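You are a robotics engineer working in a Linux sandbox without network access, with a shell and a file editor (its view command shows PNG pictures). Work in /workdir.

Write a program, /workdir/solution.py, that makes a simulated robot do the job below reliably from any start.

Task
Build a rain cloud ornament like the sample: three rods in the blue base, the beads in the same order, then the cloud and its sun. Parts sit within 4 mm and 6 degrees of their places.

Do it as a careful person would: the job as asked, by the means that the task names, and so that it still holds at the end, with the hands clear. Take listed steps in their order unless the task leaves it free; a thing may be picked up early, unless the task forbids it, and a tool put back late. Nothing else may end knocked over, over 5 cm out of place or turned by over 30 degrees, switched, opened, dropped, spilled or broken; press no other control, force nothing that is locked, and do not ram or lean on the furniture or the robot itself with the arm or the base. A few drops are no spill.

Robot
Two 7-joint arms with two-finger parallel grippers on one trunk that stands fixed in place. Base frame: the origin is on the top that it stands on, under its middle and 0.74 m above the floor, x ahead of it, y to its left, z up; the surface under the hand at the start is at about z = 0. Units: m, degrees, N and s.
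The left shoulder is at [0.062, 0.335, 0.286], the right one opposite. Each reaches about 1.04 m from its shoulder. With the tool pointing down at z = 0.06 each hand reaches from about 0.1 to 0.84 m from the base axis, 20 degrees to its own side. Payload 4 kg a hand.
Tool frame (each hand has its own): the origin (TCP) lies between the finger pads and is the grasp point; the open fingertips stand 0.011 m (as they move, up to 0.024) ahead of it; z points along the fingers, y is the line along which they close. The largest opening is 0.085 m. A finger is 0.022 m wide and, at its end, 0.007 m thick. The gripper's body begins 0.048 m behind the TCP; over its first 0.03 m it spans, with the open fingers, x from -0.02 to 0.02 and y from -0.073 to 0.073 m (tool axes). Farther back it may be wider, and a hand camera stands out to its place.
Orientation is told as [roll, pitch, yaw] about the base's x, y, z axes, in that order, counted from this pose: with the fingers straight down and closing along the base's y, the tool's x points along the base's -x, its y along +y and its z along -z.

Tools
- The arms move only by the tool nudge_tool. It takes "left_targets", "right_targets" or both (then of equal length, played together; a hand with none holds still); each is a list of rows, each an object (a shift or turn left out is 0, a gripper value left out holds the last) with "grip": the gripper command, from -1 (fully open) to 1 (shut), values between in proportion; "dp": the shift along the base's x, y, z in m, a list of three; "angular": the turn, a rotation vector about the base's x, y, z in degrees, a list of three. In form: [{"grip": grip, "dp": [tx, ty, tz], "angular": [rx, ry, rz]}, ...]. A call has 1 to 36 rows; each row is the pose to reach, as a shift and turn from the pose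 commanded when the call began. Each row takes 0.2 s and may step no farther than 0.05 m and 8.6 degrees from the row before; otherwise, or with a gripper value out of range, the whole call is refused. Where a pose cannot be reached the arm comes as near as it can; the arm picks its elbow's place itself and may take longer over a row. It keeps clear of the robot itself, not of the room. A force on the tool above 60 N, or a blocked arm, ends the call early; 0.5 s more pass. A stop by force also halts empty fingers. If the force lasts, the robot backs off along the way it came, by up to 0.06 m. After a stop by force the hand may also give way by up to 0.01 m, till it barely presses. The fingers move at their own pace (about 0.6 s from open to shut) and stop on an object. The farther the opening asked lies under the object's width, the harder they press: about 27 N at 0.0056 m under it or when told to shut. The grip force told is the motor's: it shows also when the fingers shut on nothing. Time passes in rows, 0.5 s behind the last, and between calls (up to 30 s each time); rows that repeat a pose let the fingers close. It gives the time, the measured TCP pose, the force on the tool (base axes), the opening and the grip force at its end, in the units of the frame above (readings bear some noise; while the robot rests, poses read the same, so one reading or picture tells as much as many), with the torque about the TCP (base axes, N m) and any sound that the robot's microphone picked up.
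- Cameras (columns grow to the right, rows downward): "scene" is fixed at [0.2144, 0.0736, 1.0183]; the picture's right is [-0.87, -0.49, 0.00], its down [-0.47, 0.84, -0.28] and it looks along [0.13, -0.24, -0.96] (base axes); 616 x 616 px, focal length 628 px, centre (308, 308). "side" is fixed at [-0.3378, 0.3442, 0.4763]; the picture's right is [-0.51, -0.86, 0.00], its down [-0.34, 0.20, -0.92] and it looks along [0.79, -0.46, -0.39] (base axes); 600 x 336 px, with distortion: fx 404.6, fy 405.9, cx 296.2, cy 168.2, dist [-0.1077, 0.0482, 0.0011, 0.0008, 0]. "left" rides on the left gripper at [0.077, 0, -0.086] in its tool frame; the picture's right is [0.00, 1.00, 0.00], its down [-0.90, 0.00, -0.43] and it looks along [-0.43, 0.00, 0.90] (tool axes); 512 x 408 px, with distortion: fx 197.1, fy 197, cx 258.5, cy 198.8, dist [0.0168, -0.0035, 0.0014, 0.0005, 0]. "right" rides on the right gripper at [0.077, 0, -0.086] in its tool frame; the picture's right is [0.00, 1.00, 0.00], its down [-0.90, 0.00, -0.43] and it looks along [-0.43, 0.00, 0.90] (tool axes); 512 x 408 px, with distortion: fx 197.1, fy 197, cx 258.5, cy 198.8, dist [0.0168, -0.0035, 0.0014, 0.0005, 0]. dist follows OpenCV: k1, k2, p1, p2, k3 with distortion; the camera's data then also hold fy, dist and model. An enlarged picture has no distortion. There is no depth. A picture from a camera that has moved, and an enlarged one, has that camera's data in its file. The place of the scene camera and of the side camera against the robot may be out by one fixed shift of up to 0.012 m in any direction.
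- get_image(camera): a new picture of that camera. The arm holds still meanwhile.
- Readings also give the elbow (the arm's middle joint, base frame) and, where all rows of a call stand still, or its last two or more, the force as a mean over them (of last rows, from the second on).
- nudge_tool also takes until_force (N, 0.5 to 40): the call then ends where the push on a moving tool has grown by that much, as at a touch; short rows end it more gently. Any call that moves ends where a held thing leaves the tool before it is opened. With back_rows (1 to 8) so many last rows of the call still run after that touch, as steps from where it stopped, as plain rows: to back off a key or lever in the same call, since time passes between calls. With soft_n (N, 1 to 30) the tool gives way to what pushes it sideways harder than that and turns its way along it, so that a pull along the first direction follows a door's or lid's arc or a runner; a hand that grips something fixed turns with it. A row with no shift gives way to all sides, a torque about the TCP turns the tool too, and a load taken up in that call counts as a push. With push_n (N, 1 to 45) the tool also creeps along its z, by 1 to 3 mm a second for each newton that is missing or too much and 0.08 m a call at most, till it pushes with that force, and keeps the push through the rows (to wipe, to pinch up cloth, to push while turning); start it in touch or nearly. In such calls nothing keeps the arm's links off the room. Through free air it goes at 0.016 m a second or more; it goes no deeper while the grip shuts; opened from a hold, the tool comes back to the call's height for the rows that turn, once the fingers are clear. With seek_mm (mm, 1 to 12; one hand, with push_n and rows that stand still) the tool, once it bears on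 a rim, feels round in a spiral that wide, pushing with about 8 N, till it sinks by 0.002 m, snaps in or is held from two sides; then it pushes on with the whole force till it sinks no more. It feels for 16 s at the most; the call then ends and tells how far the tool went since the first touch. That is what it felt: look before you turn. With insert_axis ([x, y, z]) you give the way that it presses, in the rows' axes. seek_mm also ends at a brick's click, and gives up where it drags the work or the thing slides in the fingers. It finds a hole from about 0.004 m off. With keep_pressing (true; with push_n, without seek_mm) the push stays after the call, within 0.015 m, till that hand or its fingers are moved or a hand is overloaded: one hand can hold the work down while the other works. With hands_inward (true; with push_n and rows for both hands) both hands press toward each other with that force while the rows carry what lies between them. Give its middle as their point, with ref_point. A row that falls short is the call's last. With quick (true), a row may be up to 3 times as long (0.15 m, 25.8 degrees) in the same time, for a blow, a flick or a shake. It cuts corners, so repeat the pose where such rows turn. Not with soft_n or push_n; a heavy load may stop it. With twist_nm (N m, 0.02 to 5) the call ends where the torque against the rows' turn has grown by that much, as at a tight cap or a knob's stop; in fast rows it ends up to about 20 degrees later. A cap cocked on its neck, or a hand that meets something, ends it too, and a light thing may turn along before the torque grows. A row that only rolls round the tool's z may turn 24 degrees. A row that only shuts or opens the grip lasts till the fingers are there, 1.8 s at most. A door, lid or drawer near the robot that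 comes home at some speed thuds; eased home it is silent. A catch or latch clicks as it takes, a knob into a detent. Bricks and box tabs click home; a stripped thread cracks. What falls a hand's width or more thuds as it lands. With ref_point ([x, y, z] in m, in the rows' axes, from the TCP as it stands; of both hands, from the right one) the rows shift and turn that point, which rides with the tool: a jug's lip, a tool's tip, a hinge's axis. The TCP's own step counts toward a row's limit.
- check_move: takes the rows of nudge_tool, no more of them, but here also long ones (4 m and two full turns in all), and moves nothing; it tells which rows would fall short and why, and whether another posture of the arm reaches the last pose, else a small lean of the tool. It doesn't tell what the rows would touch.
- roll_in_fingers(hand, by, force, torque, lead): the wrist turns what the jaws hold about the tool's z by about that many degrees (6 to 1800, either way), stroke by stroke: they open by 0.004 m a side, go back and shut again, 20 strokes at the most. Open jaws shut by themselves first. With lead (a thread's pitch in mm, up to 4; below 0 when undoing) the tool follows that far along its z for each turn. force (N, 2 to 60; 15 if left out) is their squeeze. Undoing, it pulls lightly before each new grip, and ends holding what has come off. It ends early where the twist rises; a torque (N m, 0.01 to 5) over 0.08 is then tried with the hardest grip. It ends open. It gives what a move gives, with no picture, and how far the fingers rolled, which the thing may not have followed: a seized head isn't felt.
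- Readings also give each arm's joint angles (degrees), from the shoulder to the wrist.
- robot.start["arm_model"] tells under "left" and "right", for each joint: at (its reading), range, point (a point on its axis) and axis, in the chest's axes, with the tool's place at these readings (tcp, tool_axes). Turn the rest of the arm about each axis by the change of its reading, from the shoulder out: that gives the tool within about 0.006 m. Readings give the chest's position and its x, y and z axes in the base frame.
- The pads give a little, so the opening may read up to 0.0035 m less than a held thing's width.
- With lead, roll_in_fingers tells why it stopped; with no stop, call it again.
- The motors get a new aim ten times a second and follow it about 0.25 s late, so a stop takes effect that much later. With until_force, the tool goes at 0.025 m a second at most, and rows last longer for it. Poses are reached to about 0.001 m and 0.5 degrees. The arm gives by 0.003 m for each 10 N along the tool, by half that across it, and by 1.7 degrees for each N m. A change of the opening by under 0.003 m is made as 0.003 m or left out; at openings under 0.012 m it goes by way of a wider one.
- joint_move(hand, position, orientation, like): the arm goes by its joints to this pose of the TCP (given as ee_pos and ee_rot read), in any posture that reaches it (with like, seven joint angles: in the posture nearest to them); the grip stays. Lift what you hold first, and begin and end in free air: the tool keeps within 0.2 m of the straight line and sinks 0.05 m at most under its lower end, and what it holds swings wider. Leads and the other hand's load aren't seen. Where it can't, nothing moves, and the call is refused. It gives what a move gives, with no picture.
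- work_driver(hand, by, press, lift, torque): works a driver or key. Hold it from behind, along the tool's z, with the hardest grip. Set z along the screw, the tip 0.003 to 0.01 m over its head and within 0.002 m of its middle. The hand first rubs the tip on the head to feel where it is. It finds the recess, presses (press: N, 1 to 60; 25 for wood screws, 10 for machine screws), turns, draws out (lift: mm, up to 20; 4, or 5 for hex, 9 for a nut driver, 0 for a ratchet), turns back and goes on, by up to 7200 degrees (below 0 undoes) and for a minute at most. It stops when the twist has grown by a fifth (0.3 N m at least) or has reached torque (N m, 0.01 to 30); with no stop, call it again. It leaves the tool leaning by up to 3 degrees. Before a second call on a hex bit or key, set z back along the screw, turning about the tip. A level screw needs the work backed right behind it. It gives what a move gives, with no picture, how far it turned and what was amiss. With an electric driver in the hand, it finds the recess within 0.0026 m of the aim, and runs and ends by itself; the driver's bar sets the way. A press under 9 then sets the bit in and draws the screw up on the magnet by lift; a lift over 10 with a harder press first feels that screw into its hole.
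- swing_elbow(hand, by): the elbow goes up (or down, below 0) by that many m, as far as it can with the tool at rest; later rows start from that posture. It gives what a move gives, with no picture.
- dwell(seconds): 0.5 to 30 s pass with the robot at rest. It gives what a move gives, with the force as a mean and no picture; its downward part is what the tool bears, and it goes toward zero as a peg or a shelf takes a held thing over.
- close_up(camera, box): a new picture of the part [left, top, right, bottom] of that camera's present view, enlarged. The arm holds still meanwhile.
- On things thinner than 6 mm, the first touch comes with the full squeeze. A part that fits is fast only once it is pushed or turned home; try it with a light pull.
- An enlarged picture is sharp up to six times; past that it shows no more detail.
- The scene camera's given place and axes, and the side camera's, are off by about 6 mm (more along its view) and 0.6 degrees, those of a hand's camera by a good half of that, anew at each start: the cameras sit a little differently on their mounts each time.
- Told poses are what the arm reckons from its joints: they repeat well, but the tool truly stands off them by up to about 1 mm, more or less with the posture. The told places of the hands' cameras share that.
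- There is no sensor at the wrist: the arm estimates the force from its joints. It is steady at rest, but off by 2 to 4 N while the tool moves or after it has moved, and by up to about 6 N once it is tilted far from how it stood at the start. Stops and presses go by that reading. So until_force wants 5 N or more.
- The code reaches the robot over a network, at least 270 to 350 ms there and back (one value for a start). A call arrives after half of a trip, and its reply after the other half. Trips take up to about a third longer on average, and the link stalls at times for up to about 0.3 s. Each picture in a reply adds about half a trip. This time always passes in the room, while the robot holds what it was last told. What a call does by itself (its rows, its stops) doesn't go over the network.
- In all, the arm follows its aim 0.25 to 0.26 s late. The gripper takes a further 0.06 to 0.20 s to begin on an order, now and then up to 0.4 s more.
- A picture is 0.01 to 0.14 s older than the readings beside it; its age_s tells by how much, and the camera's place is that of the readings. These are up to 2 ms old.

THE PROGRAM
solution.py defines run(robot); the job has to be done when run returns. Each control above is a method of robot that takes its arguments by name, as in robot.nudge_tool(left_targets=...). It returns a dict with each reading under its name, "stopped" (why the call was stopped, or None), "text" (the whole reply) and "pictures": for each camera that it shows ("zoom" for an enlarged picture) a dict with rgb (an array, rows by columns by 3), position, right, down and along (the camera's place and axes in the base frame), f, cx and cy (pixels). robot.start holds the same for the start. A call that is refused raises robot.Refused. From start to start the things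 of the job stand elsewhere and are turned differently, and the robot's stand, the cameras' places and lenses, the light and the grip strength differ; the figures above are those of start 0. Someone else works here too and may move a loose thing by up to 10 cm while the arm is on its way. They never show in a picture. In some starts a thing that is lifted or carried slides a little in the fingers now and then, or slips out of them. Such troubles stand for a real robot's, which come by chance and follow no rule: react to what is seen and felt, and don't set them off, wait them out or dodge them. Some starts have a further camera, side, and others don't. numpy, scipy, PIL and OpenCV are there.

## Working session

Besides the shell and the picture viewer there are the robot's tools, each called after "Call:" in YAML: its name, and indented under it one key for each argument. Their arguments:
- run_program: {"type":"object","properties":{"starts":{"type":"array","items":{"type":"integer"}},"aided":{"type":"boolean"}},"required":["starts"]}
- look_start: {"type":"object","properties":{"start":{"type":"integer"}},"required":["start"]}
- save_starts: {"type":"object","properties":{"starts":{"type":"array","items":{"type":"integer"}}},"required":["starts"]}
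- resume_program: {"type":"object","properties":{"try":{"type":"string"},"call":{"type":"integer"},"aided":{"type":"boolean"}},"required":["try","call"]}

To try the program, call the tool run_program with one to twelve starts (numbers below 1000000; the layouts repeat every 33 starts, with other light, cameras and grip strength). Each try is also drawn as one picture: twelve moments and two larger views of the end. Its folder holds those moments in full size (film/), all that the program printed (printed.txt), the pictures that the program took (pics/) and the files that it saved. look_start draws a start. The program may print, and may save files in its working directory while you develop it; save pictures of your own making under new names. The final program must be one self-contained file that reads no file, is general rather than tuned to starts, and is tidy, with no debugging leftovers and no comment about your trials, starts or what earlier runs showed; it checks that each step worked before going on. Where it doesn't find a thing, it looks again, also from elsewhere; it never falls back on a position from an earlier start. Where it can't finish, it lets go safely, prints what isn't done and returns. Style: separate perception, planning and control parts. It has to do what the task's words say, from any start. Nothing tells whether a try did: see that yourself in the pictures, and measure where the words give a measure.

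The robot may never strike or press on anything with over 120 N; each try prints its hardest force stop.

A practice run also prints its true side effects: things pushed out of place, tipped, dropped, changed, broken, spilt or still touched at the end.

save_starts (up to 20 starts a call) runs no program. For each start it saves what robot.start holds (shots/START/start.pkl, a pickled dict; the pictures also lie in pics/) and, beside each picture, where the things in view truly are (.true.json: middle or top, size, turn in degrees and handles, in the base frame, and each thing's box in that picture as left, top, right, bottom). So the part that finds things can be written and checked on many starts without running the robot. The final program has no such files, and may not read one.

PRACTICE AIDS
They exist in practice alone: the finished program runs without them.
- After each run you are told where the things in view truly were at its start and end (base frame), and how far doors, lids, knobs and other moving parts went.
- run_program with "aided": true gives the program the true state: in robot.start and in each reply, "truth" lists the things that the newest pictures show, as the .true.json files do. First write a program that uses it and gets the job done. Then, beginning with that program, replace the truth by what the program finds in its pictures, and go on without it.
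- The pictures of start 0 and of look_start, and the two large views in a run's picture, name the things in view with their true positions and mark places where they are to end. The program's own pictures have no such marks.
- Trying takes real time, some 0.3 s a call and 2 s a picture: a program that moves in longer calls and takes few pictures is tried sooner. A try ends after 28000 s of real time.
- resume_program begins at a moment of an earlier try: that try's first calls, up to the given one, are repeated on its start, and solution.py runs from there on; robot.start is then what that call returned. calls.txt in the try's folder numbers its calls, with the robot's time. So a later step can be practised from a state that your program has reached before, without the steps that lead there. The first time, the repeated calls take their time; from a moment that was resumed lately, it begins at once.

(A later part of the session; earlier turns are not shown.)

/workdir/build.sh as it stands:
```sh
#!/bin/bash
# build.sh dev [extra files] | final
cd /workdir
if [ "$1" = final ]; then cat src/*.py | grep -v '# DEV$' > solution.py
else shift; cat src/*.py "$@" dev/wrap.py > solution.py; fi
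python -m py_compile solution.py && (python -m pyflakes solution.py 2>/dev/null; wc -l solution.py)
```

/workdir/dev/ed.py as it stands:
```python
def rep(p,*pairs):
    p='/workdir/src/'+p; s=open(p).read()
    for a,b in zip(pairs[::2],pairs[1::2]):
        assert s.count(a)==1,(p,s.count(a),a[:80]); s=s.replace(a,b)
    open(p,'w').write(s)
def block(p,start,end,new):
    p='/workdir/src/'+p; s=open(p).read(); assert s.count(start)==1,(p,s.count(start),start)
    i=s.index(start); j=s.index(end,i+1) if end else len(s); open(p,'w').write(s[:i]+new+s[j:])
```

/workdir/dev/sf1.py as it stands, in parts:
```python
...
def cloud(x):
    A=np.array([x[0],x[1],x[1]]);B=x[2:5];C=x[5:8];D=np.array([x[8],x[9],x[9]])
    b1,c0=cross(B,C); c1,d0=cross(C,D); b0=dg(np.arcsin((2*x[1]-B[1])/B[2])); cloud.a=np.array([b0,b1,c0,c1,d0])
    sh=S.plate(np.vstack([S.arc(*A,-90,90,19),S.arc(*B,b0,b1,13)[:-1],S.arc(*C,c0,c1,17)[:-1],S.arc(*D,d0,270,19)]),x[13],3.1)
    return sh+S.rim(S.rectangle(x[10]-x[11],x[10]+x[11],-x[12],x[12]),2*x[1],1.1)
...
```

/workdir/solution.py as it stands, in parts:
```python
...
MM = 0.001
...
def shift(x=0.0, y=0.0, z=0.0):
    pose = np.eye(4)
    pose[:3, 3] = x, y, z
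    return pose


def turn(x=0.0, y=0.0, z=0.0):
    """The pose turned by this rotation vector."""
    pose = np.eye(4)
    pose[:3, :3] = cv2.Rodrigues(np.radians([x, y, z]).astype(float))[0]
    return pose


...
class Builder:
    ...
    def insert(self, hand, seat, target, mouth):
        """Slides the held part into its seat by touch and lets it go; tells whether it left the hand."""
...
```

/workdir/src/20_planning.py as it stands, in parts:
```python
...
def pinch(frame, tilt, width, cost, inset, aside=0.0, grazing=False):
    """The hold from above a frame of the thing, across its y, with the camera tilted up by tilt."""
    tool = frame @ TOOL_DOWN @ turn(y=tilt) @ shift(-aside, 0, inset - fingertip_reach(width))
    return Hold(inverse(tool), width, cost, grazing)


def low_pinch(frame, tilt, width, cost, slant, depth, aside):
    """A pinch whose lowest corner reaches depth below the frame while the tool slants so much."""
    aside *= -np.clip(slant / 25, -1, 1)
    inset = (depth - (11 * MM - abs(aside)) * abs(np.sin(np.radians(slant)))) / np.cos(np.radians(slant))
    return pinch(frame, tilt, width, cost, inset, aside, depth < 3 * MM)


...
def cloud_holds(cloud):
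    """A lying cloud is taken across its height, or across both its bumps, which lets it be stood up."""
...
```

```bash
cd /workdir && cat dev/resume.py dev/job_resume.py; grep SETBACK runs/019_start39/notes.txt | tail -12; head -5 runs/021_start39/notes.txt; head -3 runs/021_start39/calls.txt; ls runs/021_start39
```

```text
import sys,base64,os; sys.path.insert(0,'/workdir/dev')
from data import *
run,i=sys.argv[1],int(sys.argv[2]); c=calls(run); N=[n for x in c[:i+1] for n in x['notes']]
st=dict(things=[n for n in N if 'scene' in n][-1]['scene'],open=[n for n in N if 'open' in n][-1]['open'],cams={n['hand']:(n['mount'],n['cast']) for n in N if 'mount' in n})
open('/workdir/dev/job_resume.py','w').write(f'''

import base64 as _b, pickle as _p
_st = _p.loads(_b.b64decode({base64.b64encode(pickle.dumps(st))!r}))
def _build(self):
    self.scene.things = [Thing(*t) for t in _st['things']]; self.scene.open_points = _st['open']
    for h in self.hands: h.camera.mount, h.camera.cast = _st['cams'][h.name]
    order = [['blue','white','teal'],['teal','blue','white'],['white','teal','blue']]
    self.front, self.oriented_base, self.lookout.surveyed, self.lookout.bead_colours = -1, self.scene.one('base'), True, Counter(sum(order, []))
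    seats = plan_seats(order); todo = []
    for s in seats:
        t = next((t for t in self.scene.fitted() if t.kind == s.kind and np.allclose(t.seat, s.pose)), None)
        if t: t.seat = s.pose
        else: todo.append(s)
    spot = min(self.hands, key=lambda hand: hand.pose[2, 3]).pose[:3, 3] * (1, 1, 0)
    self.recover(); self.lookout.search([todo[0].kind], spot)
    for s in todo[:{int(os.environ.get('SEATS',99))}]:
        trouble = self.fill(s)
        if trouble: return [f"{{s}} ({{trouble}})"]
    return []
Builder.build = _build
''')
os.system('/workdir/build.sh dev dev/job_resume.py')


import base64 as _b, pickle as _p
_st = _p.loads(_b.b64decode(b'gASV1RYAAAAAAAB9lCiMBnRoaW5nc5RdlCgojARiYXNllIwWbnVtcHkuX2NvcmUubXVsdGlhcnJheZSMDF9yZWNvbnN0cnVjdJSTlIwFbnVtcHmUjAduZGFycmF5lJOUSwCFlEMBYpSHlFKUKEsBSwRLBIaUaAeMBWR0eXBllJOUjAJmOJSJiIeUUpQoSwOMATyUTk5OSv////9K/////0sAdJRiiUOAH5iuHuzM7r9eRhWlx1vRv5SfovgNllA/hvWMCpk81z+AyEcxy1vRP1+YmQHszO6/TC/RdNXTSj+pGNT/bbG6PxdG4XQKp0g/VIvI+9doUT+Vlvg4/v/vPwCGJnjTwkq/AAAAAAAAAAAAAAAAAAAAAAAAAAAAAAAAAAAAAAAA8D+UdJRijACUTnSUKIwFYm9hcmSUaAZoCUsAhZRoC4eUUpQoSwFLBEsEhpRoE4lDgMLnOVbjn+a/rTuLeFeh5j/skjve+OFSP1KzpMjuJbo/ygsVUU+h5r8EWu3f45/mvySD3JpM1GQ/53yCEcK2tj8Ydsbp02dlP36X0y+EGVA/kWEA1Pf/7z8AEAujx+oTPwAAAAAAAAAAAAAAAAAAAAAAAAAAAAAAAAAAAAAAAPA/lHSUYmgYTnSUKIwGaG9sZGVylGgGaAlLAIWUaAuHlFKUKEsBSwRLBIaUaBOJQ4C+lzoZWXfqPy9AOXyw/OE/+EV/CBLvYj+2PxQpvVjbP6hdIDy5/OG/U03vB1V36j/wpMI5NhhgP625bCasvM+/m7BWEZdzSr+nVdbEPPRnv2EW41n2/+8/oB0CMwwGUj8AAAAAAAAAAAAAAAAAAAAAAAAAAAAAAAAAAAAAAADwP5R0lGJoGE50lCiMA3N1bpRoBmgJSwCFlGgLh5RSlChLAUsESwSGlGgTiUOAO4/tKap26j+pN1zIsv3hPwjIKS/3BGI/Rs/PMSV73j/LnyO8uP3hv/Xrxhmrduo/G6xEaHw5Tz/rAMf6jWjRvzE5mHirBlW/SklLYCKWYL8jv3X5+f/vP90tG4xfroY/AAAAAAAAAAAAAAAAAAAAAAAAAAAAAAAAAAAAAAAA8D+UdJRiaBhOdJQojAZzYW1wbGWUaAZoCUsAhZRoC4eUUpQoSwFLBEsEhpRoE4lDgA2Zgd7dBO0/hV6xvA352j8gJEDl0V1tP3Zgnd9e1+I/J8kBggD52r8MCBy67ATtP+NAG9cwuFq/ayL9HgCXsL+qKMEkeSFwv9uIev0PuAC/kat9vO//7z8AOZA/hK1OvwAAAAAAAAAAAAAAAAAAAAAAAAAAAAAAAAAAAAAAAPA/lHSUYmgYTnSUKIwDcm9klGgGaAlLAIWUaAuHlFKUKEsBSwRLBIaUaBOJQ4AfmK4e7Mzuv15GFaXHW9G/lJ+i+A2WUD8Njn2EsjzXP4DIRzHLW9E/X5iZAezM7r9ML9F01dNKP81g0GnAsbo/F0bhdAqnSD9Ui8j712hRP5WW+Dj+/+8/KVnv7xg7dT8AAAAAAAAAAAAAAAAAAAAAAAAAAAAAAAAAAAAAAADwP5R0lGJoGGgGaAlLAIWUaAuHlFKUKEsBSwRLBIaUaBOJQ4AAAAAAAADwPwAAAAAAAAAAAAAAAAAAAAAAAAAAAAAAAAAAAAAAAAAAAAAAAAAA8D8AAAAAAAAAAAAAAAAAAAAAAAAAAAAAAAAAAAAAAAAAAAAAAAAAAPA/+H5qvHSTe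D8AAAAAAAAAAAAAAAAAAAAAAAAAAAAAAAAAAAAAAADwP5R0lGJ0lChoOmgGaAlLAIWUaAuHlFKUKEsBSwRLBIaUaBOJQ4AfmK4e7Mzuv15GFaXHW9G/lJ+i+A2WUD8CTTrjB9PZP4DIRzHLW9E/X5iZAezM7r9ML9F01dNKPzuZpbsxx7c/F0bhdAqnSD9Ui8j712hRP5WW+Dj+/+8/ljL65fYZdT8AAAAAAAAAAAAAAAAAAAAAAAAAAAAAAAAAAAAAAADwP5R0lGJoGGgGaAlLAIWUaAuHlFKUKEsBSwRLBIaUaBOJQ4AAAAAAAADwPwAAAAAAAAAAAAAAAAAAAAAbL90kBoGlvwAAAAAAAAAAAAAAAAAA8D8AAAAAAAAAAAAAAAAAAAAAAAAAAAAAAAAAAAAAAAAAAAAAAAAAAPA/+H5qvHSTeD8AAAAAAAAAAAAAAAAAAAAAAAAAAAAAAAAAAAAAAADwP5R0lGJ0lChoOmgGaAlLAIWUaAuHlFKUKEsBSwRLBIaUaBOJQ4AfmK4e7Mzuv15GFaXHW9G/lJ+i+A2WUD8Zz8AlXabUP4DIRzHLW9E/X5iZAezM7r9ML9F01dNKP2Ao+xdPnL0/F0bhdAqnSD9Ui8j712hRP5WW+Dj+/+8/vX/k+TpcdT8AAAAAAAAAAAAAAAAAAAAAAAAAAAAAAAAAAAAAAADwP5R0lGJoGGgGaAlLAIWUaAuHlFKUKEsBSwRLBIaUaBOJQ4AAAAAAAADwPwAAAAAAAAAAAAAAAAAAAAAbL90kBoGlPwAAAAAAAAAAAAAAAAAA8D8AAAAAAAAAAAAAAAAAAAAAAAAAAAAAAAAAAAAAAAAAAAAAAAAAAPA/+H5qvHSTeD8AAAAAAAAAAAAAAAAAAAAAAAAAAAAAAAAAAAAAAADwP5R0lGJ0lCiMBGJlYWSUaAZoCUsAhZRoC4eUUpQoSwFLBEsEhpRoE4lDgB+Yrh7szO6/XkYVpcdb0b+Un6L4DZZQPyrwP2wYPdc/gMhHMctb0T9fmJkB7Mzuv0wv0XTV00o/X4HBEQqzuj8XRuF0CqdIP1SLyPvXaFE/lZb4OP7/7z82APCaOeKdPwAAAAAAAAAAAAAAAAAAAAAAAAAAAAAAAAAAAAAAAPA/lHSUYowEdGVhbJRoBmgJSwCFlGgLh5RSlChLAUsESwSGlGgTiUOAAAAAAAAA8D8AAAAAAAAAAAAAAAAAAAAAAAAAAAAAAAAAAAAAAAAAAAAAAAAAAPA/AAAAAAAAAAAAAAAAAAAAAAAAAAAAAAAAAAAAAAAAAAAAAAAAAADwP7gehetRuJ4/AAAAAAAAAAAAAAAAAAAAAAAAAAAAAAAAAAAAAAAA8D+UdJRidJQoaGJoBmgJSwCFlGgLh5RSlChLAUsESwSGlGgTiUOAH5iuHuzM7r9eRhWlx1vRv5SfovgNllA/iZ76EIs91z+AyEcxy1vRP1+YmQHszO6/TC/RdNXTSj8DxrDufLS6PxdG4XQKp0g/VIvI+9doUT+Vlvg4/v/vP69X4bINxKw/AAAAAAAAAAAAAAAAAAAAAAAAAAAAAAAAAAAAAAAA8D+UdJRijARibHVllGgGaAlLAIWUaAuHlFKUKEsBSwRLBIaUaBOJQ4AAAAAAAADwPwAAAAAAAAAAAAAAAAAAAAAAAAAAAAAAAAAAAAAAAAAAAAAAAAAA8D8AAAAAAAAAAAAAAAAAAAAAAAAAAAAAAAAAAAAAAAAAAAAAAAAAAPA/yHa+nxovrT8AAAAAAAAAAAAAAAAAAAAAAAAAAAAAAAAAAAAAAADwP5R0lGJ0lChoYmgGaAlLAIWUaAuHlFKUKEsBSwRLBIaUaBOJQ4AfmK4e7Mzuv15GFaXHW9G/lJ+i+A2WUD/pTLW1/T3XP4DIRzHLW9E/X5iZAezM7r9ML9F01dNKP6cKoMvvtbo/F0bhdAqnSD9Ui8j712hRP5WW+Dj+/+8/oVclTH9LtT8AAAAAAAAAAAAAAAAAAAAAAAAAAAAAAAAAAAAAAADwP5R0lGKMBXdoaXRllGgGaAlLAIWUaAuHlFKUKEsBSwRLBIaUaBOJQ4AAAAAAAADwPwAAAAAAAAAAAAAAAAAAAAAAAAAAAAAAAAAAAAAAAAAAAAAAAAAA8D8AAAAAAAAAAAAAAAAAAAAAAAAAAAAAAAAAAAAAAAAAAAAAAAAAAPA/Gi/dJAaBtT8AAAAAAAAAAAAAAAAAAAAAAAAAAAAAAAAAAAAAAADwP5R0lGJ0lChoYmgGaAlLAIWUaAuHlFKUKEsBSwRLBIaUaBOJQ4AfmK4e7Mzuv15GFaXHW9G/lJ+i+A2WUD8er/zKbdPZP4DIRzHLW9E/X5iZAezM7r9ML9F01dNKP8y5lmN7yLc/F0bhdAqnSD9Ui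8j712hRP5WW+Dj+/+8/kbZyGPHZnT8AAAAAAAAAAAAAAAAAAAAAAAAAAAAAAAAAAAAAAADwP5R0lGJod2gGaAlLAIWUaAuHlFKUKEsBSwRLBIaUaBOJQ4AAAAAAAADwPwAAAAAAAAAAAAAAAAAAAAAbL90kBoGlvwAAAAAAAAAAAAAAAAAA8D8AAAAAAAAAAAAAAAAAAAAAAAAAAAAAAAAAAAAAAAAAAAAAAAAAAPA/uB6F61G4nj8AAAAAAAAAAAAAAAAAAAAAAAAAAAAAAAAAAAAAAADwP5R0lGJ0lChoYmgGaAlLAIWUaAuHlFKUKEsBSwRLBIaUaBOJQ4AfmK4e7Mzuv15GFaXHW9G/lJ+i+A2WUD9+Xbdv4NPZP4DIRzHLW9E/X5iZAezM7r9ML9F01dNKP3D+hUDuybc/F0bhdAqnSD9Ui8j712hRP5WW+Dj+/+8/3LKicem/rD8AAAAAAAAAAAAAAAAAAAAAAAAAAAAAAAAAAAAAAADwP5R0lGJohWgGaAlLAIWUaAuHlFKUKEsBSwRLBIaUaBOJQ4AAAAAAAADwPwAAAAAAAAAAAAAAAAAAAAAbL90kBoGlvwAAAAAAAAAAAAAAAAAA8D8AAAAAAAAAAAAAAAAAAAAAAAAAAAAAAAAAAAAAAAAAAAAAAAAAAPA/yHa+nxovrT8AAAAAAAAAAAAAAAAAAAAAAAAAAAAAAAAAAAAAAADwP5R0lGJ0lChoYmgGaAlLAIWUaAuHlFKUKEsBSwRLBIaUaBOJQ4AfmK4e7Mzuv15GFaXHW9G/lJ+i+A2WUD/eC3IUU9TZP4DIRzHLW9E/X5iZAezM7r9ML9F01dNKPxRDdR1hy7c/F0bhdAqnSD9Ui8j712hRP5WW+Dj+/+8/OAWGK21JtT8AAAAAAAAAAAAAAAAAAAAAAAAAAAAAAAAAAAAAAADwP5R0lGJoaWgGaAlLAIWUaAuHlFKUKEsBSwRLBIaUaBOJQ4AAAAAAAADwPwAAAAAAAAAAAAAAAAAAAAAbL90kBoGlvwAAAAAAAAAAAAAAAAAA8D8AAAAAAAAAAAAAAAAAAAAAAAAAAAAAAAAAAAAAAAAAAAAAAAAAAPA/Gi/dJAaBtT8AAAAAAAAAAAAAAAAAAAAAAAAAAAAAAAAAAAAAAADwP5R0lGJ0lChoYmgGaAlLAIWUaAuHlFKUKEsBSwRLBIaUaBOJQ4AfmK4e7Mzuv15GFaXHW9G/lJ+i+A2WUD81MYMNw6bUP4DIRzHLW9E/X5iZAezM7r9ML9F01dNKP/JI7L+Ynb0/F0bhdAqnSD9Ui8j712hRP5WW+Dj+/+8/20ltHYLqnT8AAAAAAAAAAAAAAAAAAAAAAAAAAAAAAAAAAAAAAADwP5R0lGJohWgGaAlLAIWUaAuHlFKUKEsBSwRLBIaUaBOJQ4AAAAAAAADwPwAAAAAAAAAAAAAAAAAAAAAbL90kBoGlPwAAAAAAAAAAAAAAAAAA8D8AAAAAAAAAAAAAAAAAAAAAAAAAAAAAAAAAAAAAAAAAAAAAAAAAAPA/uB6F61G4nj8AAAAAAAAAAAAAAAAAAAAAAAAAAAAAAAAAAAAAAADwP5R0lGJ0lChoYmgGaAlLAIWUaAuHlFKUKEsBSwRLBIaUaBOJQ4AfmK4e7Mzuv15GFaXHW9G/lJ+i+A2WUD+V3z2yNafUP4DIRzHLW9E/X5iZAezM7r9ML9F01dNKP5WN25wLn70/F0bhdAqnSD9Ui8j712hRP5WW+Dj+/+8/gfwf9DHIrD8AAAAAAAAAAAAAAAAAAAAAAAAAAAAAAAAAAAAAAADwP5R0lGJoaWgGaAlLAIWUaAuHlFKUKEsBSwRLBIaUaBOJQ4AAAAAAAADwPwAAAAAAAAAAAAAAAAAAAAAbL90kBoGlPwAAAAAAAAAAAAAAAAAA8D8AAAAAAAAAAAAAAAAAAAAAAAAAAAAAAAAAAAAAAAAAAAAAAAAAAPA/yHa+nxovrT8AAAAAAAAAAAAAAAAAAAAAAAAAAAAAAAAAAAAAAADwP5R0lGJ0lChoYmgGaAlLAIWUaAuHlFKUKEsBSwRLBIaUaBOJQ4AfmK4e7Mzuv15GFaXHW9G/lJ+i+A2WUD/1jfhWqKfUP4DIRzHLW9E/X5iZAezM7r9ML9F01dNKPznSynl+oL0/F0bhdAqnSD9Ui8j712hRP5WW+Dj+/+8/CqrEbJFNtT8AAAAAAAAAAAAAAAAAAAAAAAAAAAAAAAAAAAAAAADwP5R0lGJod2gGaAlLAIWUaAuHlFKUKEsBSwRLBIaUaBOJQ4AAAAAAAADwPwAAAAAAAAAAAAAAAAAAAAAbL90kBoGlPwAAAAAAAAAAAAAAAAAA8D8AAAAAAAAAAAAAAAAAAAAAAAAAAAAAAAAAAAAAA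AAAAAAAAAAAAPA/Gi/dJAaBtT8AAAAAAAAAAAAAAAAAAAAAAAAAAAAAAAAAAAAAAADwP5R0lGJ0lGWMBG9wZW6UaAZoCUsAhZRoC4eUUpQoSwFLLksChpRoEIwCZjSUiYiHlFKUKEsDaBROTk5K/////0r/////SwB0lGKJQnABAADZzlc/zczMvdNuVz/jAba9TVVWP5zEoL3eQlM/AACAvQeDUT/PhVu9hu0NP0u+Yz4Y2wo/BQhwPsX5oD5twOw+MeGcPgDZ8D7rUZg+r1j0PnE9Sj7KlAs/OrQIPjrSFT8sK/w9wOsWP0Jg5T3GSxc/Gy/dPcZLFz8xZMY9wOsWP+omsT060hU/0umePWMSFD9caLO+YZcyPgvotr7VeCk+Fxu5vjHaHj4j27m+vHQTPiPbub5CYOU8Fxu5vpg0ijwL6La+9v3UOwciIL06pdu+VOPFPrO7PL+lMss+OdU9v2Dl0D4/NT6/9P3UPj81Pr+vsNo+OdU9vwAA4D6zuzy/kxjkPo61O7/Zp+g+t/U5v2y+MD+6Iv2+tcoyPycK+b6XRUc/9NbFvm4FST+uR8G+txFLP9Eiu77cF0w/PQq3vmIxTT/surG+0UNQPwfqjr6JYlU/WAsnvq5oVj/kdw6+025XP97I673Zzlc/9P3UvZR0lGKMBGNhbXOUfZQojARsZWZ0lGgGaAlLAIWUaAuHlFKUKEsBSwRLBIaUaBOJQ4Agl6IwfblvPwmcn2RD+uy/p+Z7E3Ym27+kzfOvDYGyP94/2o3c/+8/NTD1OUnmdT88YYvyYrZiv4AbrfilEWg/nUYreEfDcT9nvULmMibbvyoPmLdO+uw/5OK5zNPltL8AAAAAAAAAAAAAAAAAAAAAAAAAAAAAAAAAAAAAAADwP5R0lGJoBmgJSwCFlGgLh5RSlChLAUsDhZRoE4lDGAAAAADAvrQ/AAAAAAAAAAAAAAAAiNC0v5R0lGKGlIwFcmlnaHSUaAZoCUsAhZRoC4eUUpQoSwFLBEsEhpRoE4lDgCwZW7c08XE/j7v5yErW7L9PH88g7b3bvwZ0OUgXi7I/PkDr09z/7z+OIbJkUOV2P0Dr98ab1Fi/AJd8Uc9gZb9OIVn1hwlvPxXjosqyvdu/TGF8cF7W7D8w056SQCu2vwAAAAAAAAAAAAAAAAAAAAAAAAAAAAAAAAAAAAAAAPA/lHSUYmgGaAlLAIWUaAuHlFKUKEsBSwOFlGgTiUMYAAAAAADplL8AAAAAAAAAAAAAAAAAmGW/lHSUYoaUdXUu'))
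def _build(self):
    self.scene.things = [Thing(*t) for t in _st['things']]; self.scene.open_points = _st['open']
    for h in self.hands: h.camera.mount, h.camera.cast = _st['cams'][h.name]
    order = [['blue','white','teal'],['teal','blue','white'],['white','teal','blue']]
    self.front, self.oriented_base, self.lookout.surveyed, self.lookout.bead_colours = -1, self.scene.one('base'), True, Counter(sum(order, []))
    seats = plan_seats(order); todo = []
    for s in seats:
        t = next((t for t in self.scene.fitted() if t.kind == s.kind and np.allclose(t.seat, s.pose)), None)
        if t: t.seat = s.pose
        else: todo.append(s)
    spot = min(self.hands, key=lambda hand: hand.pose[2, 3]).pose[:3, 3] * (1, 1, 0)
    self.recover(); self.lookout.search([todo[0].kind], spot)
    for s in todo[:99]:
        trouble = self.fill(s)
        if trouble: return [f"{s} ({trouble})"]
    return []
Builder.build = _build
[456 t=906 cpu=101] SETBACK DEV DROP white bead
[521 t=1052 cpu=119] SETBACK DEV DROP teal bead
[632 t=1328 cpu=171] SETBACK DEV DROP cloud
[652 t=1369 cpu=210] SETBACK the cloud is out of the hands' reach
[664 t=1414 cpu=250] SETBACK the cloud is out of the hands' reach
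[674 t=1457 cpu=291] SETBACK the cloud is out of the hands' reach
[684 t=1499 cpu=332] SETBACK the cloud is out of the hands' reach
[695 t=1543 cpu=372] SETBACK the cloud is out of the hands' reach
[705 t=1586 cpu=409] SETBACK the cloud is out of the hands' reach
[720 t=1638 cpu=449] SETBACK the cloud is out of the hands' reach
[731 t=1681 cpu=489] SETBACK the cloud is out of the hands' reach
[745 t=1732 cpu=533] SETBACK the cloud is out of the hands' reach
[5 t=1330 cpu=2]   near base 0.75 160 [ 0.6 -1.7  0.4]
[5 t=1330 cpu=2]   near board 0.73 156 [-0.5 -3.   0.5]
[5 t=1330 cpu=2]   near sample 0.81 147 [ 0.6 -2.2 -0.1]
[11 t=1343 cpu=7]   fallen cloud 0.82 0.74 267 [368.9  11.9  23.7] 88.6
[11 t=1343 cpu=7] scan left missing [] 9
1 0.2 s get_image
2 0.6 s get_image
3 1.1 s close_up
calls.pkl
calls.txt
film
film.png
notes.txt
pics
printed.txt
solution.py
```

```bash
cd /workdir && python dev/resume.py 019_start39 632
```

```text
2245 solution.py
```

Call:
resume_program:
  try: "019_start39"
  call: 632
  aided: true

```text
start 39: the program ran to its end; ended at 1890 s after 222 calls; force stops 0; side effects: none; picture: runs/022_start39/film.png
truly, at the start (base frame, m): ornament base middle [0.364, 0.104, 0.015], turned 164.0 degrees; raindrop bead middle [-0.051, 0.066, 0.014], turned 40.0 degrees; raindrop bead middle [0.192, 0.145, 0.014], turned -178.0 degrees; raindrop bead middle [0.064, 0.185, 0.014], turned -168.0 degrees; raindrop bead middle [0.319, -0.06, 0.014], turned -44.0 degrees; raindrop bead middle [-0.028, 0.109, 0.014], turned -21.0 degrees; raindrop bead middle [0.164, -0.018, 0.014], turned 118.0 degrees; raindrop bead middle [0.425, -0.077, 0.014], turned -115.0 degrees; raindrop bead middle [0.177, 0.069, 0.026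], turned 61.0 degrees; raindrop bead middle [0.218, -0.157, 0.014], turned 129.0 degrees; brass rod middle [0.411, -0.174, 0.076], turned -34.0 degrees; brass rod middle [0.448, -0.2, 0.076], turned -34.0 degrees; brass rod middle [0.485, -0.225, 0.076], turned -34.0 degrees; plywood cloud middle [0.294, -0.379, 0.029], turned -47.0 degrees; plywood sun middle [0.476, -0.273, 0.039], turned -34.0 degrees; sample ornament middle [0.589, -0.065, 0.121], turned -25.0 degrees
truly, at the end (base frame, m): ornament base middle [0.364, 0.104, 0.015], turned 164.0 degrees; raindrop bead middle [0.405, 0.094, 0.044], turned -41.0 degrees; raindrop bead middle [0.324, 0.116, 0.044], turned -10.0 degrees; raindrop bead middle [0.405, 0.093, 0.098], turned -141.0 degrees; raindrop bead middle [0.364, 0.104, 0.044], turned 146.0 degrees; raindrop bead middle [0.364, 0.104, 0.071], turned -31.0 degrees; raindrop bead middle [0.405, 0.093, 0.071], turned 114.0 degrees; raindrop bead middle [0.365, 0.104, 0.098], turned -97.0 degrees; raindrop bead middle [0.323, 0.116, 0.07], turned 112.0 degrees; raindrop bead middle [0.323, 0.116, 0.098], turned 17.0 degrees; brass rod middle [0.364, 0.104, 0.072], turned -15.0 degrees; brass rod middle [0.405, 0.093, 0.072], turned -19.0 degrees; brass rod middle [0.323, 0.116, 0.072], turned -16.0 degrees; plywood cloud middle [0.434, -0.203, 0.007], turned -9.0 degrees; plywood sun middle [0.498, -0.329, 0.039], turned -20.0 degrees; sample ornament middle [0.589, -0.065, 0.121], turned -25.0 degrees
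Not done: cloud (the fingers did not close on the cloud)
```

```bash
cd /workdir && grep -v near runs/022_start39/notes.txt | cut -c1-200 | head -90
```

```text
[11 t=1344 cpu=8]   fallen cloud 0.82 0.75 267 [368.8  12.   23.9] 88.4
[11 t=1344 cpu=8] scan left missing [] 9
[11 t=1344 cpu=82] PLAN cloud left 10.7 slant 13 open 0.07450000000000001 [368.8  12.   24. ]
[15 t=1378 cpu=82] measure cloud 0.66 145 [-0.6 -0.3  0. ] z 23.5 lean 88
[18 t=1386 cpu=83] grip 0.0583 [0.4 0.7 1. ]
[22 t=1396 cpu=83] stopped nudge_tool stopped in row 12 (left hand): the force on the tool changed by as much as was asked; the commanded pose now lies on the row's line, as far along as the tool got
[25 t=1399 cpu=83] measure cloud 0.89 153 [ 0.1 -0.9 -0.1] z 7.4 lean 90
[25 t=1399 cpu=98] PLAN cloud right 9.9 slant 22 open 0.085 [247.2 -17.4   7.5]
[31 t=1430 cpu=98] measure cloud 0.84 222 [ 0.1 -0.1 -0.4] z 7.1 lean 90
[34 t=1438 cpu=98] grip 0.0 [-0.5  2.7  6.8]
[35 t=1440 cpu=98] SETBACK the fingers did not close on the cloud
[40 t=1445 cpu=100]   large cloud 0.5 0.53 0.42
[47 t=1456 cpu=103]   fallen cloud 0.78 0.9 262 [272.7 -30.9   7.6] 91.5
[47 t=1456 cpu=103] scan right missing [] 9
[47 t=1456 cpu=116] PLAN cloud right 10.6 slant 12 open 0.085 [272.7 -30.9   7.5]
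[50 t=1473 cpu=116] measure cloud 0.81 225 [-0.  -0.4 -0.5] z 7.0 lean 90
[53 t=1480 cpu=117] grip 0.0 [-0.   2.7  7.3]
[54 t=1482 cpu=117] SETBACK the fingers did not close on the cloud
[59 t=1487 cpu=118]   large cloud 0.45 0.63 0.3
[65 t=1496 cpu=121]   fallen cloud 0.78 0.87 252 [296.1 -45.8   7.3] 91.6
[65 t=1496 cpu=121] scan right missing [] 9
[65 t=1496 cpu=136] PLAN cloud right 11.2 slant 12 open 0.085 [296.1 -45.8   7.5]
[68 t=1516 cpu=136] measure cloud 0.78 224 [-0.3 -0.1 -0.4] z 7.1 lean 90
[71 t=1523 cpu=136] grip 0.0 [0.2 1.8 7.4]
[72 t=1525 cpu=136] SETBACK the fingers did not close on the cloud
[84 t=1541 cpu=142]   fallen cloud 0.77 0.9 249 [317.1 -63.7   6.8] 92.3
[84 t=1541 cpu=142] scan right missing [] 9
[84 t=1541 cpu=157] PLAN cloud right 9.5 slant 12 open 0.085 [317.1 -63.7   7.5]
[87 t=1560 cpu=157] measure cloud 0.79 225 [ 0.2 -0.2 -0.5] z 7.0 lean 90
[90 t=1567 cpu=157] grip 0.0 [-0.4  2.9  7.3]
[91 t=1570 cpu=157] SETBACK the fingers did not close on the cloud
[103 t=1587 cpu=164]   fallen cloud 0.74 0.91 259 [334.1 -85.5   7.5] 90.8
[103 t=1587 cpu=164] scan right missing [] 9
[103 t=1587 cpu=179] PLAN cloud left 11.7 slant 12 open 0.085 [334.1 -85.5   7.5]
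[109 t=1623 cpu=179] measure cloud 0.79 220 [ 0.1 -1.2 -0.4] z 7.1 lean 90
[112 t=1631 cpu=180] grip 0.0 [ 0.9 -0.8  8. ]
[113 t=1633 cpu=180] SETBACK the fingers did not close on the cloud
[124 t=1649 cpu=186]   fallen cloud 0.88 0.91 260 [ 348.8 -117.2    8.1] 90.5
[124 t=1649 cpu=186] scan left missing [] 9
[124 t=1649 cpu=200] PLAN cloud left 10.0 slant 12 open 0.085 [ 348.8 -117.2    7.5]
[128 t=1669 cpu=201] measure cloud 0.79 218 [ 0.  -0.3 -0.7] z 6.8 lean 90
[131 t=1676 cpu=201] grip 0.0 [-0.8 -2.   7.8]
[132 t=1679 cpu=201] SETBACK the fingers did not close on the cloud
[143 t=1694 cpu=206]   fallen cloud 0.91 0.96 229 [ 363.4 -137.     8.5] 94.0
[143 t=1694 cpu=206] scan left missing [] 9
[143 t=1694 cpu=223] PLAN cloud right 9.4 slant 22 open 0.085 [ 363.4 -137.     7.5]
[149 t=1727 cpu=223] measure cloud 0.79 222 [-0.8  0.3 -0.8] z 6.7 lean 90
[152 t=1735 cpu=224] grip 0.0 [-0.3  2.8  6.9]
[153 t=1737 cpu=224] SETBACK the fingers did not close on the cloud
[158 t=1742 cpu=224]   large holder 0.74 0.9 1.0
[159 t=1742 cpu=225]   in holder sun 0.65 203
[167 t=1755 cpu=231]   fallen cloud 0.77 0.64 249 [ 380.2 -151.     8.7] 91.2
[167 t=1755 cpu=231] scan right missing [] 9
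[167 t=1755 cpu=246] PLAN cloud right 9.3 slant 22 open 0.085 [ 380.2 -151.     7.5]
[171 t=1776 cpu=247] measure cloud 0.8 222 [-0.5 -0.7 -0.8] z 6.7 lean 90
[174 t=1784 cpu=247] grip 0.0 [-0.2  4.1  6.8]
[175 t=1786 cpu=247] SETBACK the fingers did not close on the cloud
[180 t=1791 cpu=248]   large holder 0.75 0.9 1.0
[181 t=1791 cpu=249]   in holder sun 0.66 207
[189 t=1803 cpu=253]   fallen cloud 0.81 0.93 249 [ 399.6 -166.9    7. ] 90.6
[189 t=1803 cpu=253] scan right missing [] 9
[189 t=1803 cpu=269] PLAN cloud right 9.3 slant 22 open 0.085 [ 399.6 -166.9    7.5]
[193 t=1825 cpu=270] measure cloud 0.8 221 [-0.4 -0.1 -0.4] z 7.1 lean 90
[196 t=1832 cpu=270] grip 0.0144 [-0.   3.4  7.5]
[197 t=1834 cpu=270] SETBACK the fingers did not close on the cloud
[202 t=1839 cpu=271]   large holder 0.83 0.89 1.0
[203 t=1839 cpu=271]   in holder sun 0.68 200
[211 t=1853 cpu=277]   fallen cloud 0.68 0.91 259 [ 418.9 -186.9    7.3] 90.7
[211 t=1853 cpu=277] scan right missing [] 9
[211 t=1853 cpu=293] PLAN cloud right 9.4 slant 22 open 0.085 [ 418.9 -186.9    7.5]
[215 t=1875 cpu=294] measure cloud 0.79 222 [-0.2 -0.3 -0.6] z 6.9 lean 90
[218 t=1882 cpu=294] grip 0.0112 [1.9 3.3 7.3]
[219 t=1884 cpu=294] SETBACK the fingers did not close on the cloud
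```

View /workdir/runs/022_start39/film.png

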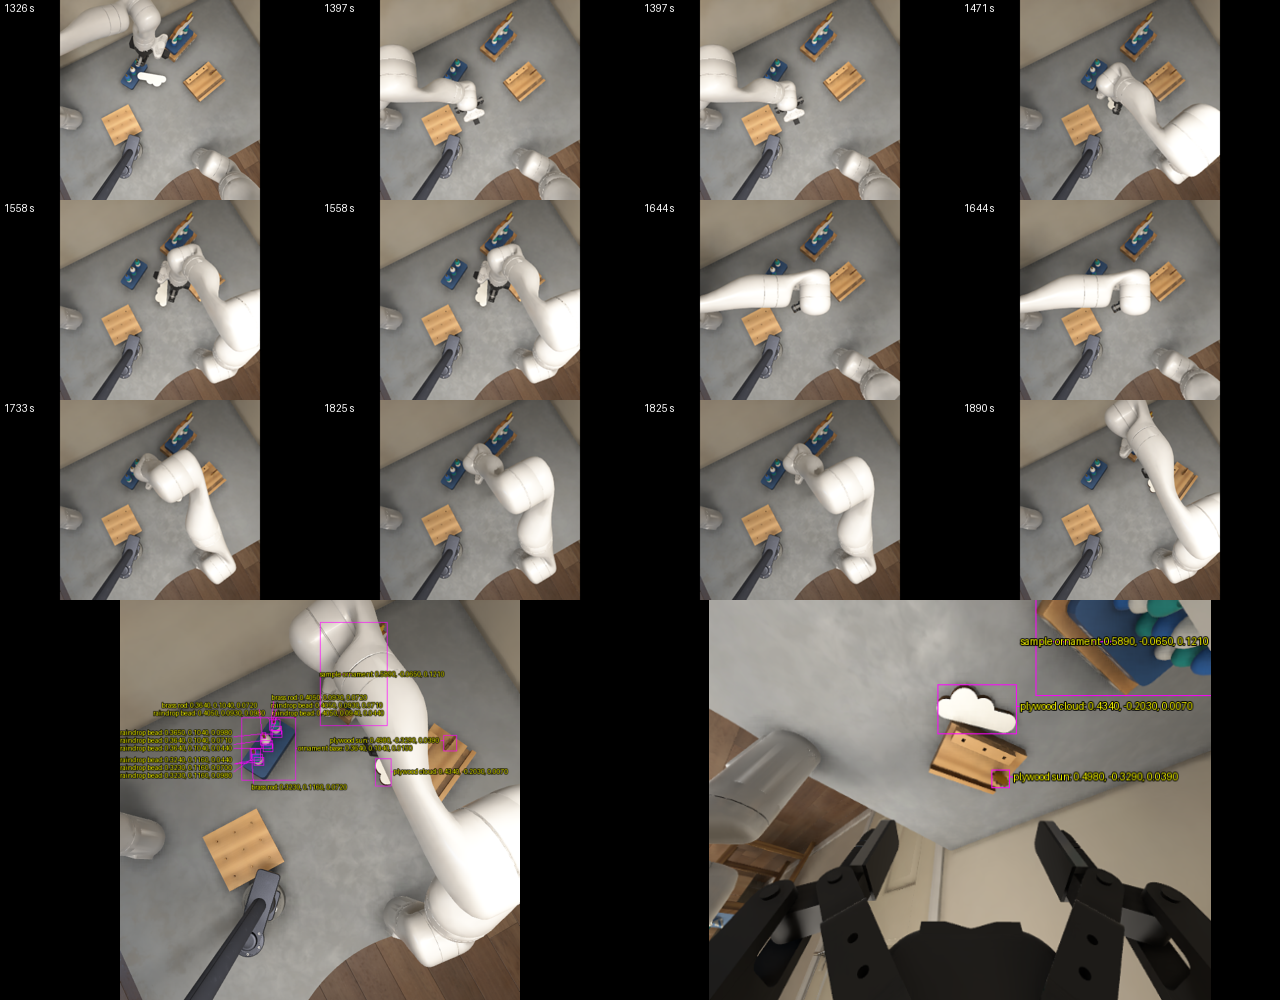

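```bash
cd /workdir && python - <<'E'
import sys; sys.path.insert(0,'dev')
from ed import *
block('20_planning.py','def cloud_holds(cloud):','def rod_holds','''def cloud_holds(cloud):
    """A standing cloud is taken across its thickness, a lying one across its height."""
    if cloud.lean < 45:
        return [pinch(shift(x * MM, 0, z * MM) @ turn(z=yaw), tilt, 15 * MM, abs(x) / 25 + abs(tilt - 12) / 20, 14 * MM)
                for x, z in ((-3, 36), (-30, 40), (25, 28), (52, 26), (-55, 26))
                for tilt in (12, 0, 24, -12, 40, -30) for yaw in (180, 0)]
    return [low_pinch(shift(x * MM, 0, height / 2) @ turn(x=face) @ turn(z=yaw), tilt, height,
                      abs(x) / 40 + abs(tilt) / 15, tilt, 5.6 * MM, 0)
            for x, height in ((-21, 58.5 * MM), (59, 36.5 * MM))
            for face in (90, -90) for yaw in (0, 180) for tilt in (0, 20, -20, 40, -40)]


''')
E
./build.sh final; awk 'length>120 {print FILENAME": "FNR": "$0}' src/*.py | grep -v '# DEV$'; python -m pycodestyle --max-line-length=120 solution.py 2>&1 | head; python -m pyflakes solution.py
```

```text
2168 solution.py
src/10_fit.py: 83:         return self.frames(points) & in_the_open(self.camera.mount[:3, 3], place(inverse(self.tool), points), self.screens)
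src/12_scene.py: 166:     pivot = tool @ shift(*(load.middle + (0, 0, 0.012)) / 2) @ turn(y=bearing(-tool[2, [2, 0]]))  # its z points downhill
src/20_planning.py: 199:         usable = (self.arm.slack(options) >= min(0, self.arm.slack(joints))) & (np.abs(options - joints).max(axis=1) < 120)
src/20_planning.py: 301:         return [pinch(shift(z=112 * MM), tilt, 6 * MM, abs(tilt) / 12, 16 * MM) for tilt in (0, 10, -10, 20, -20, 35, -35)]
src/20_planning.py: 302:     return [low_pinch(shift(z=z * MM), side * (90 - slant), 6 * MM, (112 - z) / 20 + abs(slant - 30) / 20 + 2 * (side + 1),
src/20_planning.py: 424:         return [Goal(raised(base @ self.pose, lift) @ likenesses(self.kind), lift / 0.03, self.entry + self.HOVER - lift)
src/20_planning.py: 493:     return np.array([arm.side * np.sign(arm.shoulder[1]) * inward, stoop, 0, bend, 0, 180 - stoop - bend - nod, roll], float)
src/30_control.py: 162:         clearances = np.minimum([beside.gaps(points[:, :count], radii[:count]) for count in (len(space.balls), None)], 0.25)
src/40_job.py: 171:         for view in self.side_views(sample.pose, outline_points("sample", sample.pose), 0.3, self.near_side_first(sample.pose)):
src/40_job.py: 187:         for view in self.side_views(base.pose, outline_points("base", base.pose), 0.27, self.near_side_first(base.pose)):
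src/40_job.py: 233:         near = [thing for thing in self.scene.near(centre.middle, ("bead", *Scene.PATCHES), 0.08) if thing is not centre]
src/40_job.py: 279:         offsets = [place(match.pose, (0, 0, ROD_LENGTH)) - tip for match, tip in zip(matches, tips) if match.quality > 0.35]
src/40_job.py: 298:         points = np.vstack([outline_points("base", base.pose)] + [outline_points(s.kind, base.pose @ s.pose) for s in seats])
src/40_job.py: 404:                 plan = plan_transfer(hand.arm, self.arms.room(hand, [thing], leeway), thing, goals, hand.posture(), step)
src/40_job.py: 434:         standing, lying = ([option for option in found if (option[1][2, 2] > 0.7) == upright] for upright in (True, False))
src/40_job.py: 435:         kept = found if kind in ("cloud", "sun") else standing[:3] + lying[:4]  # a round part needs fewer to choose from
src/40_job.py: 596:         free = (hand.follow([start] + straight_line(start, over, 0.015) + [over] + straight_line(over, raised(entry, 5 * MM)))
python3.13: No module named pycodestyle
python3.13: No module named pyflakes
```

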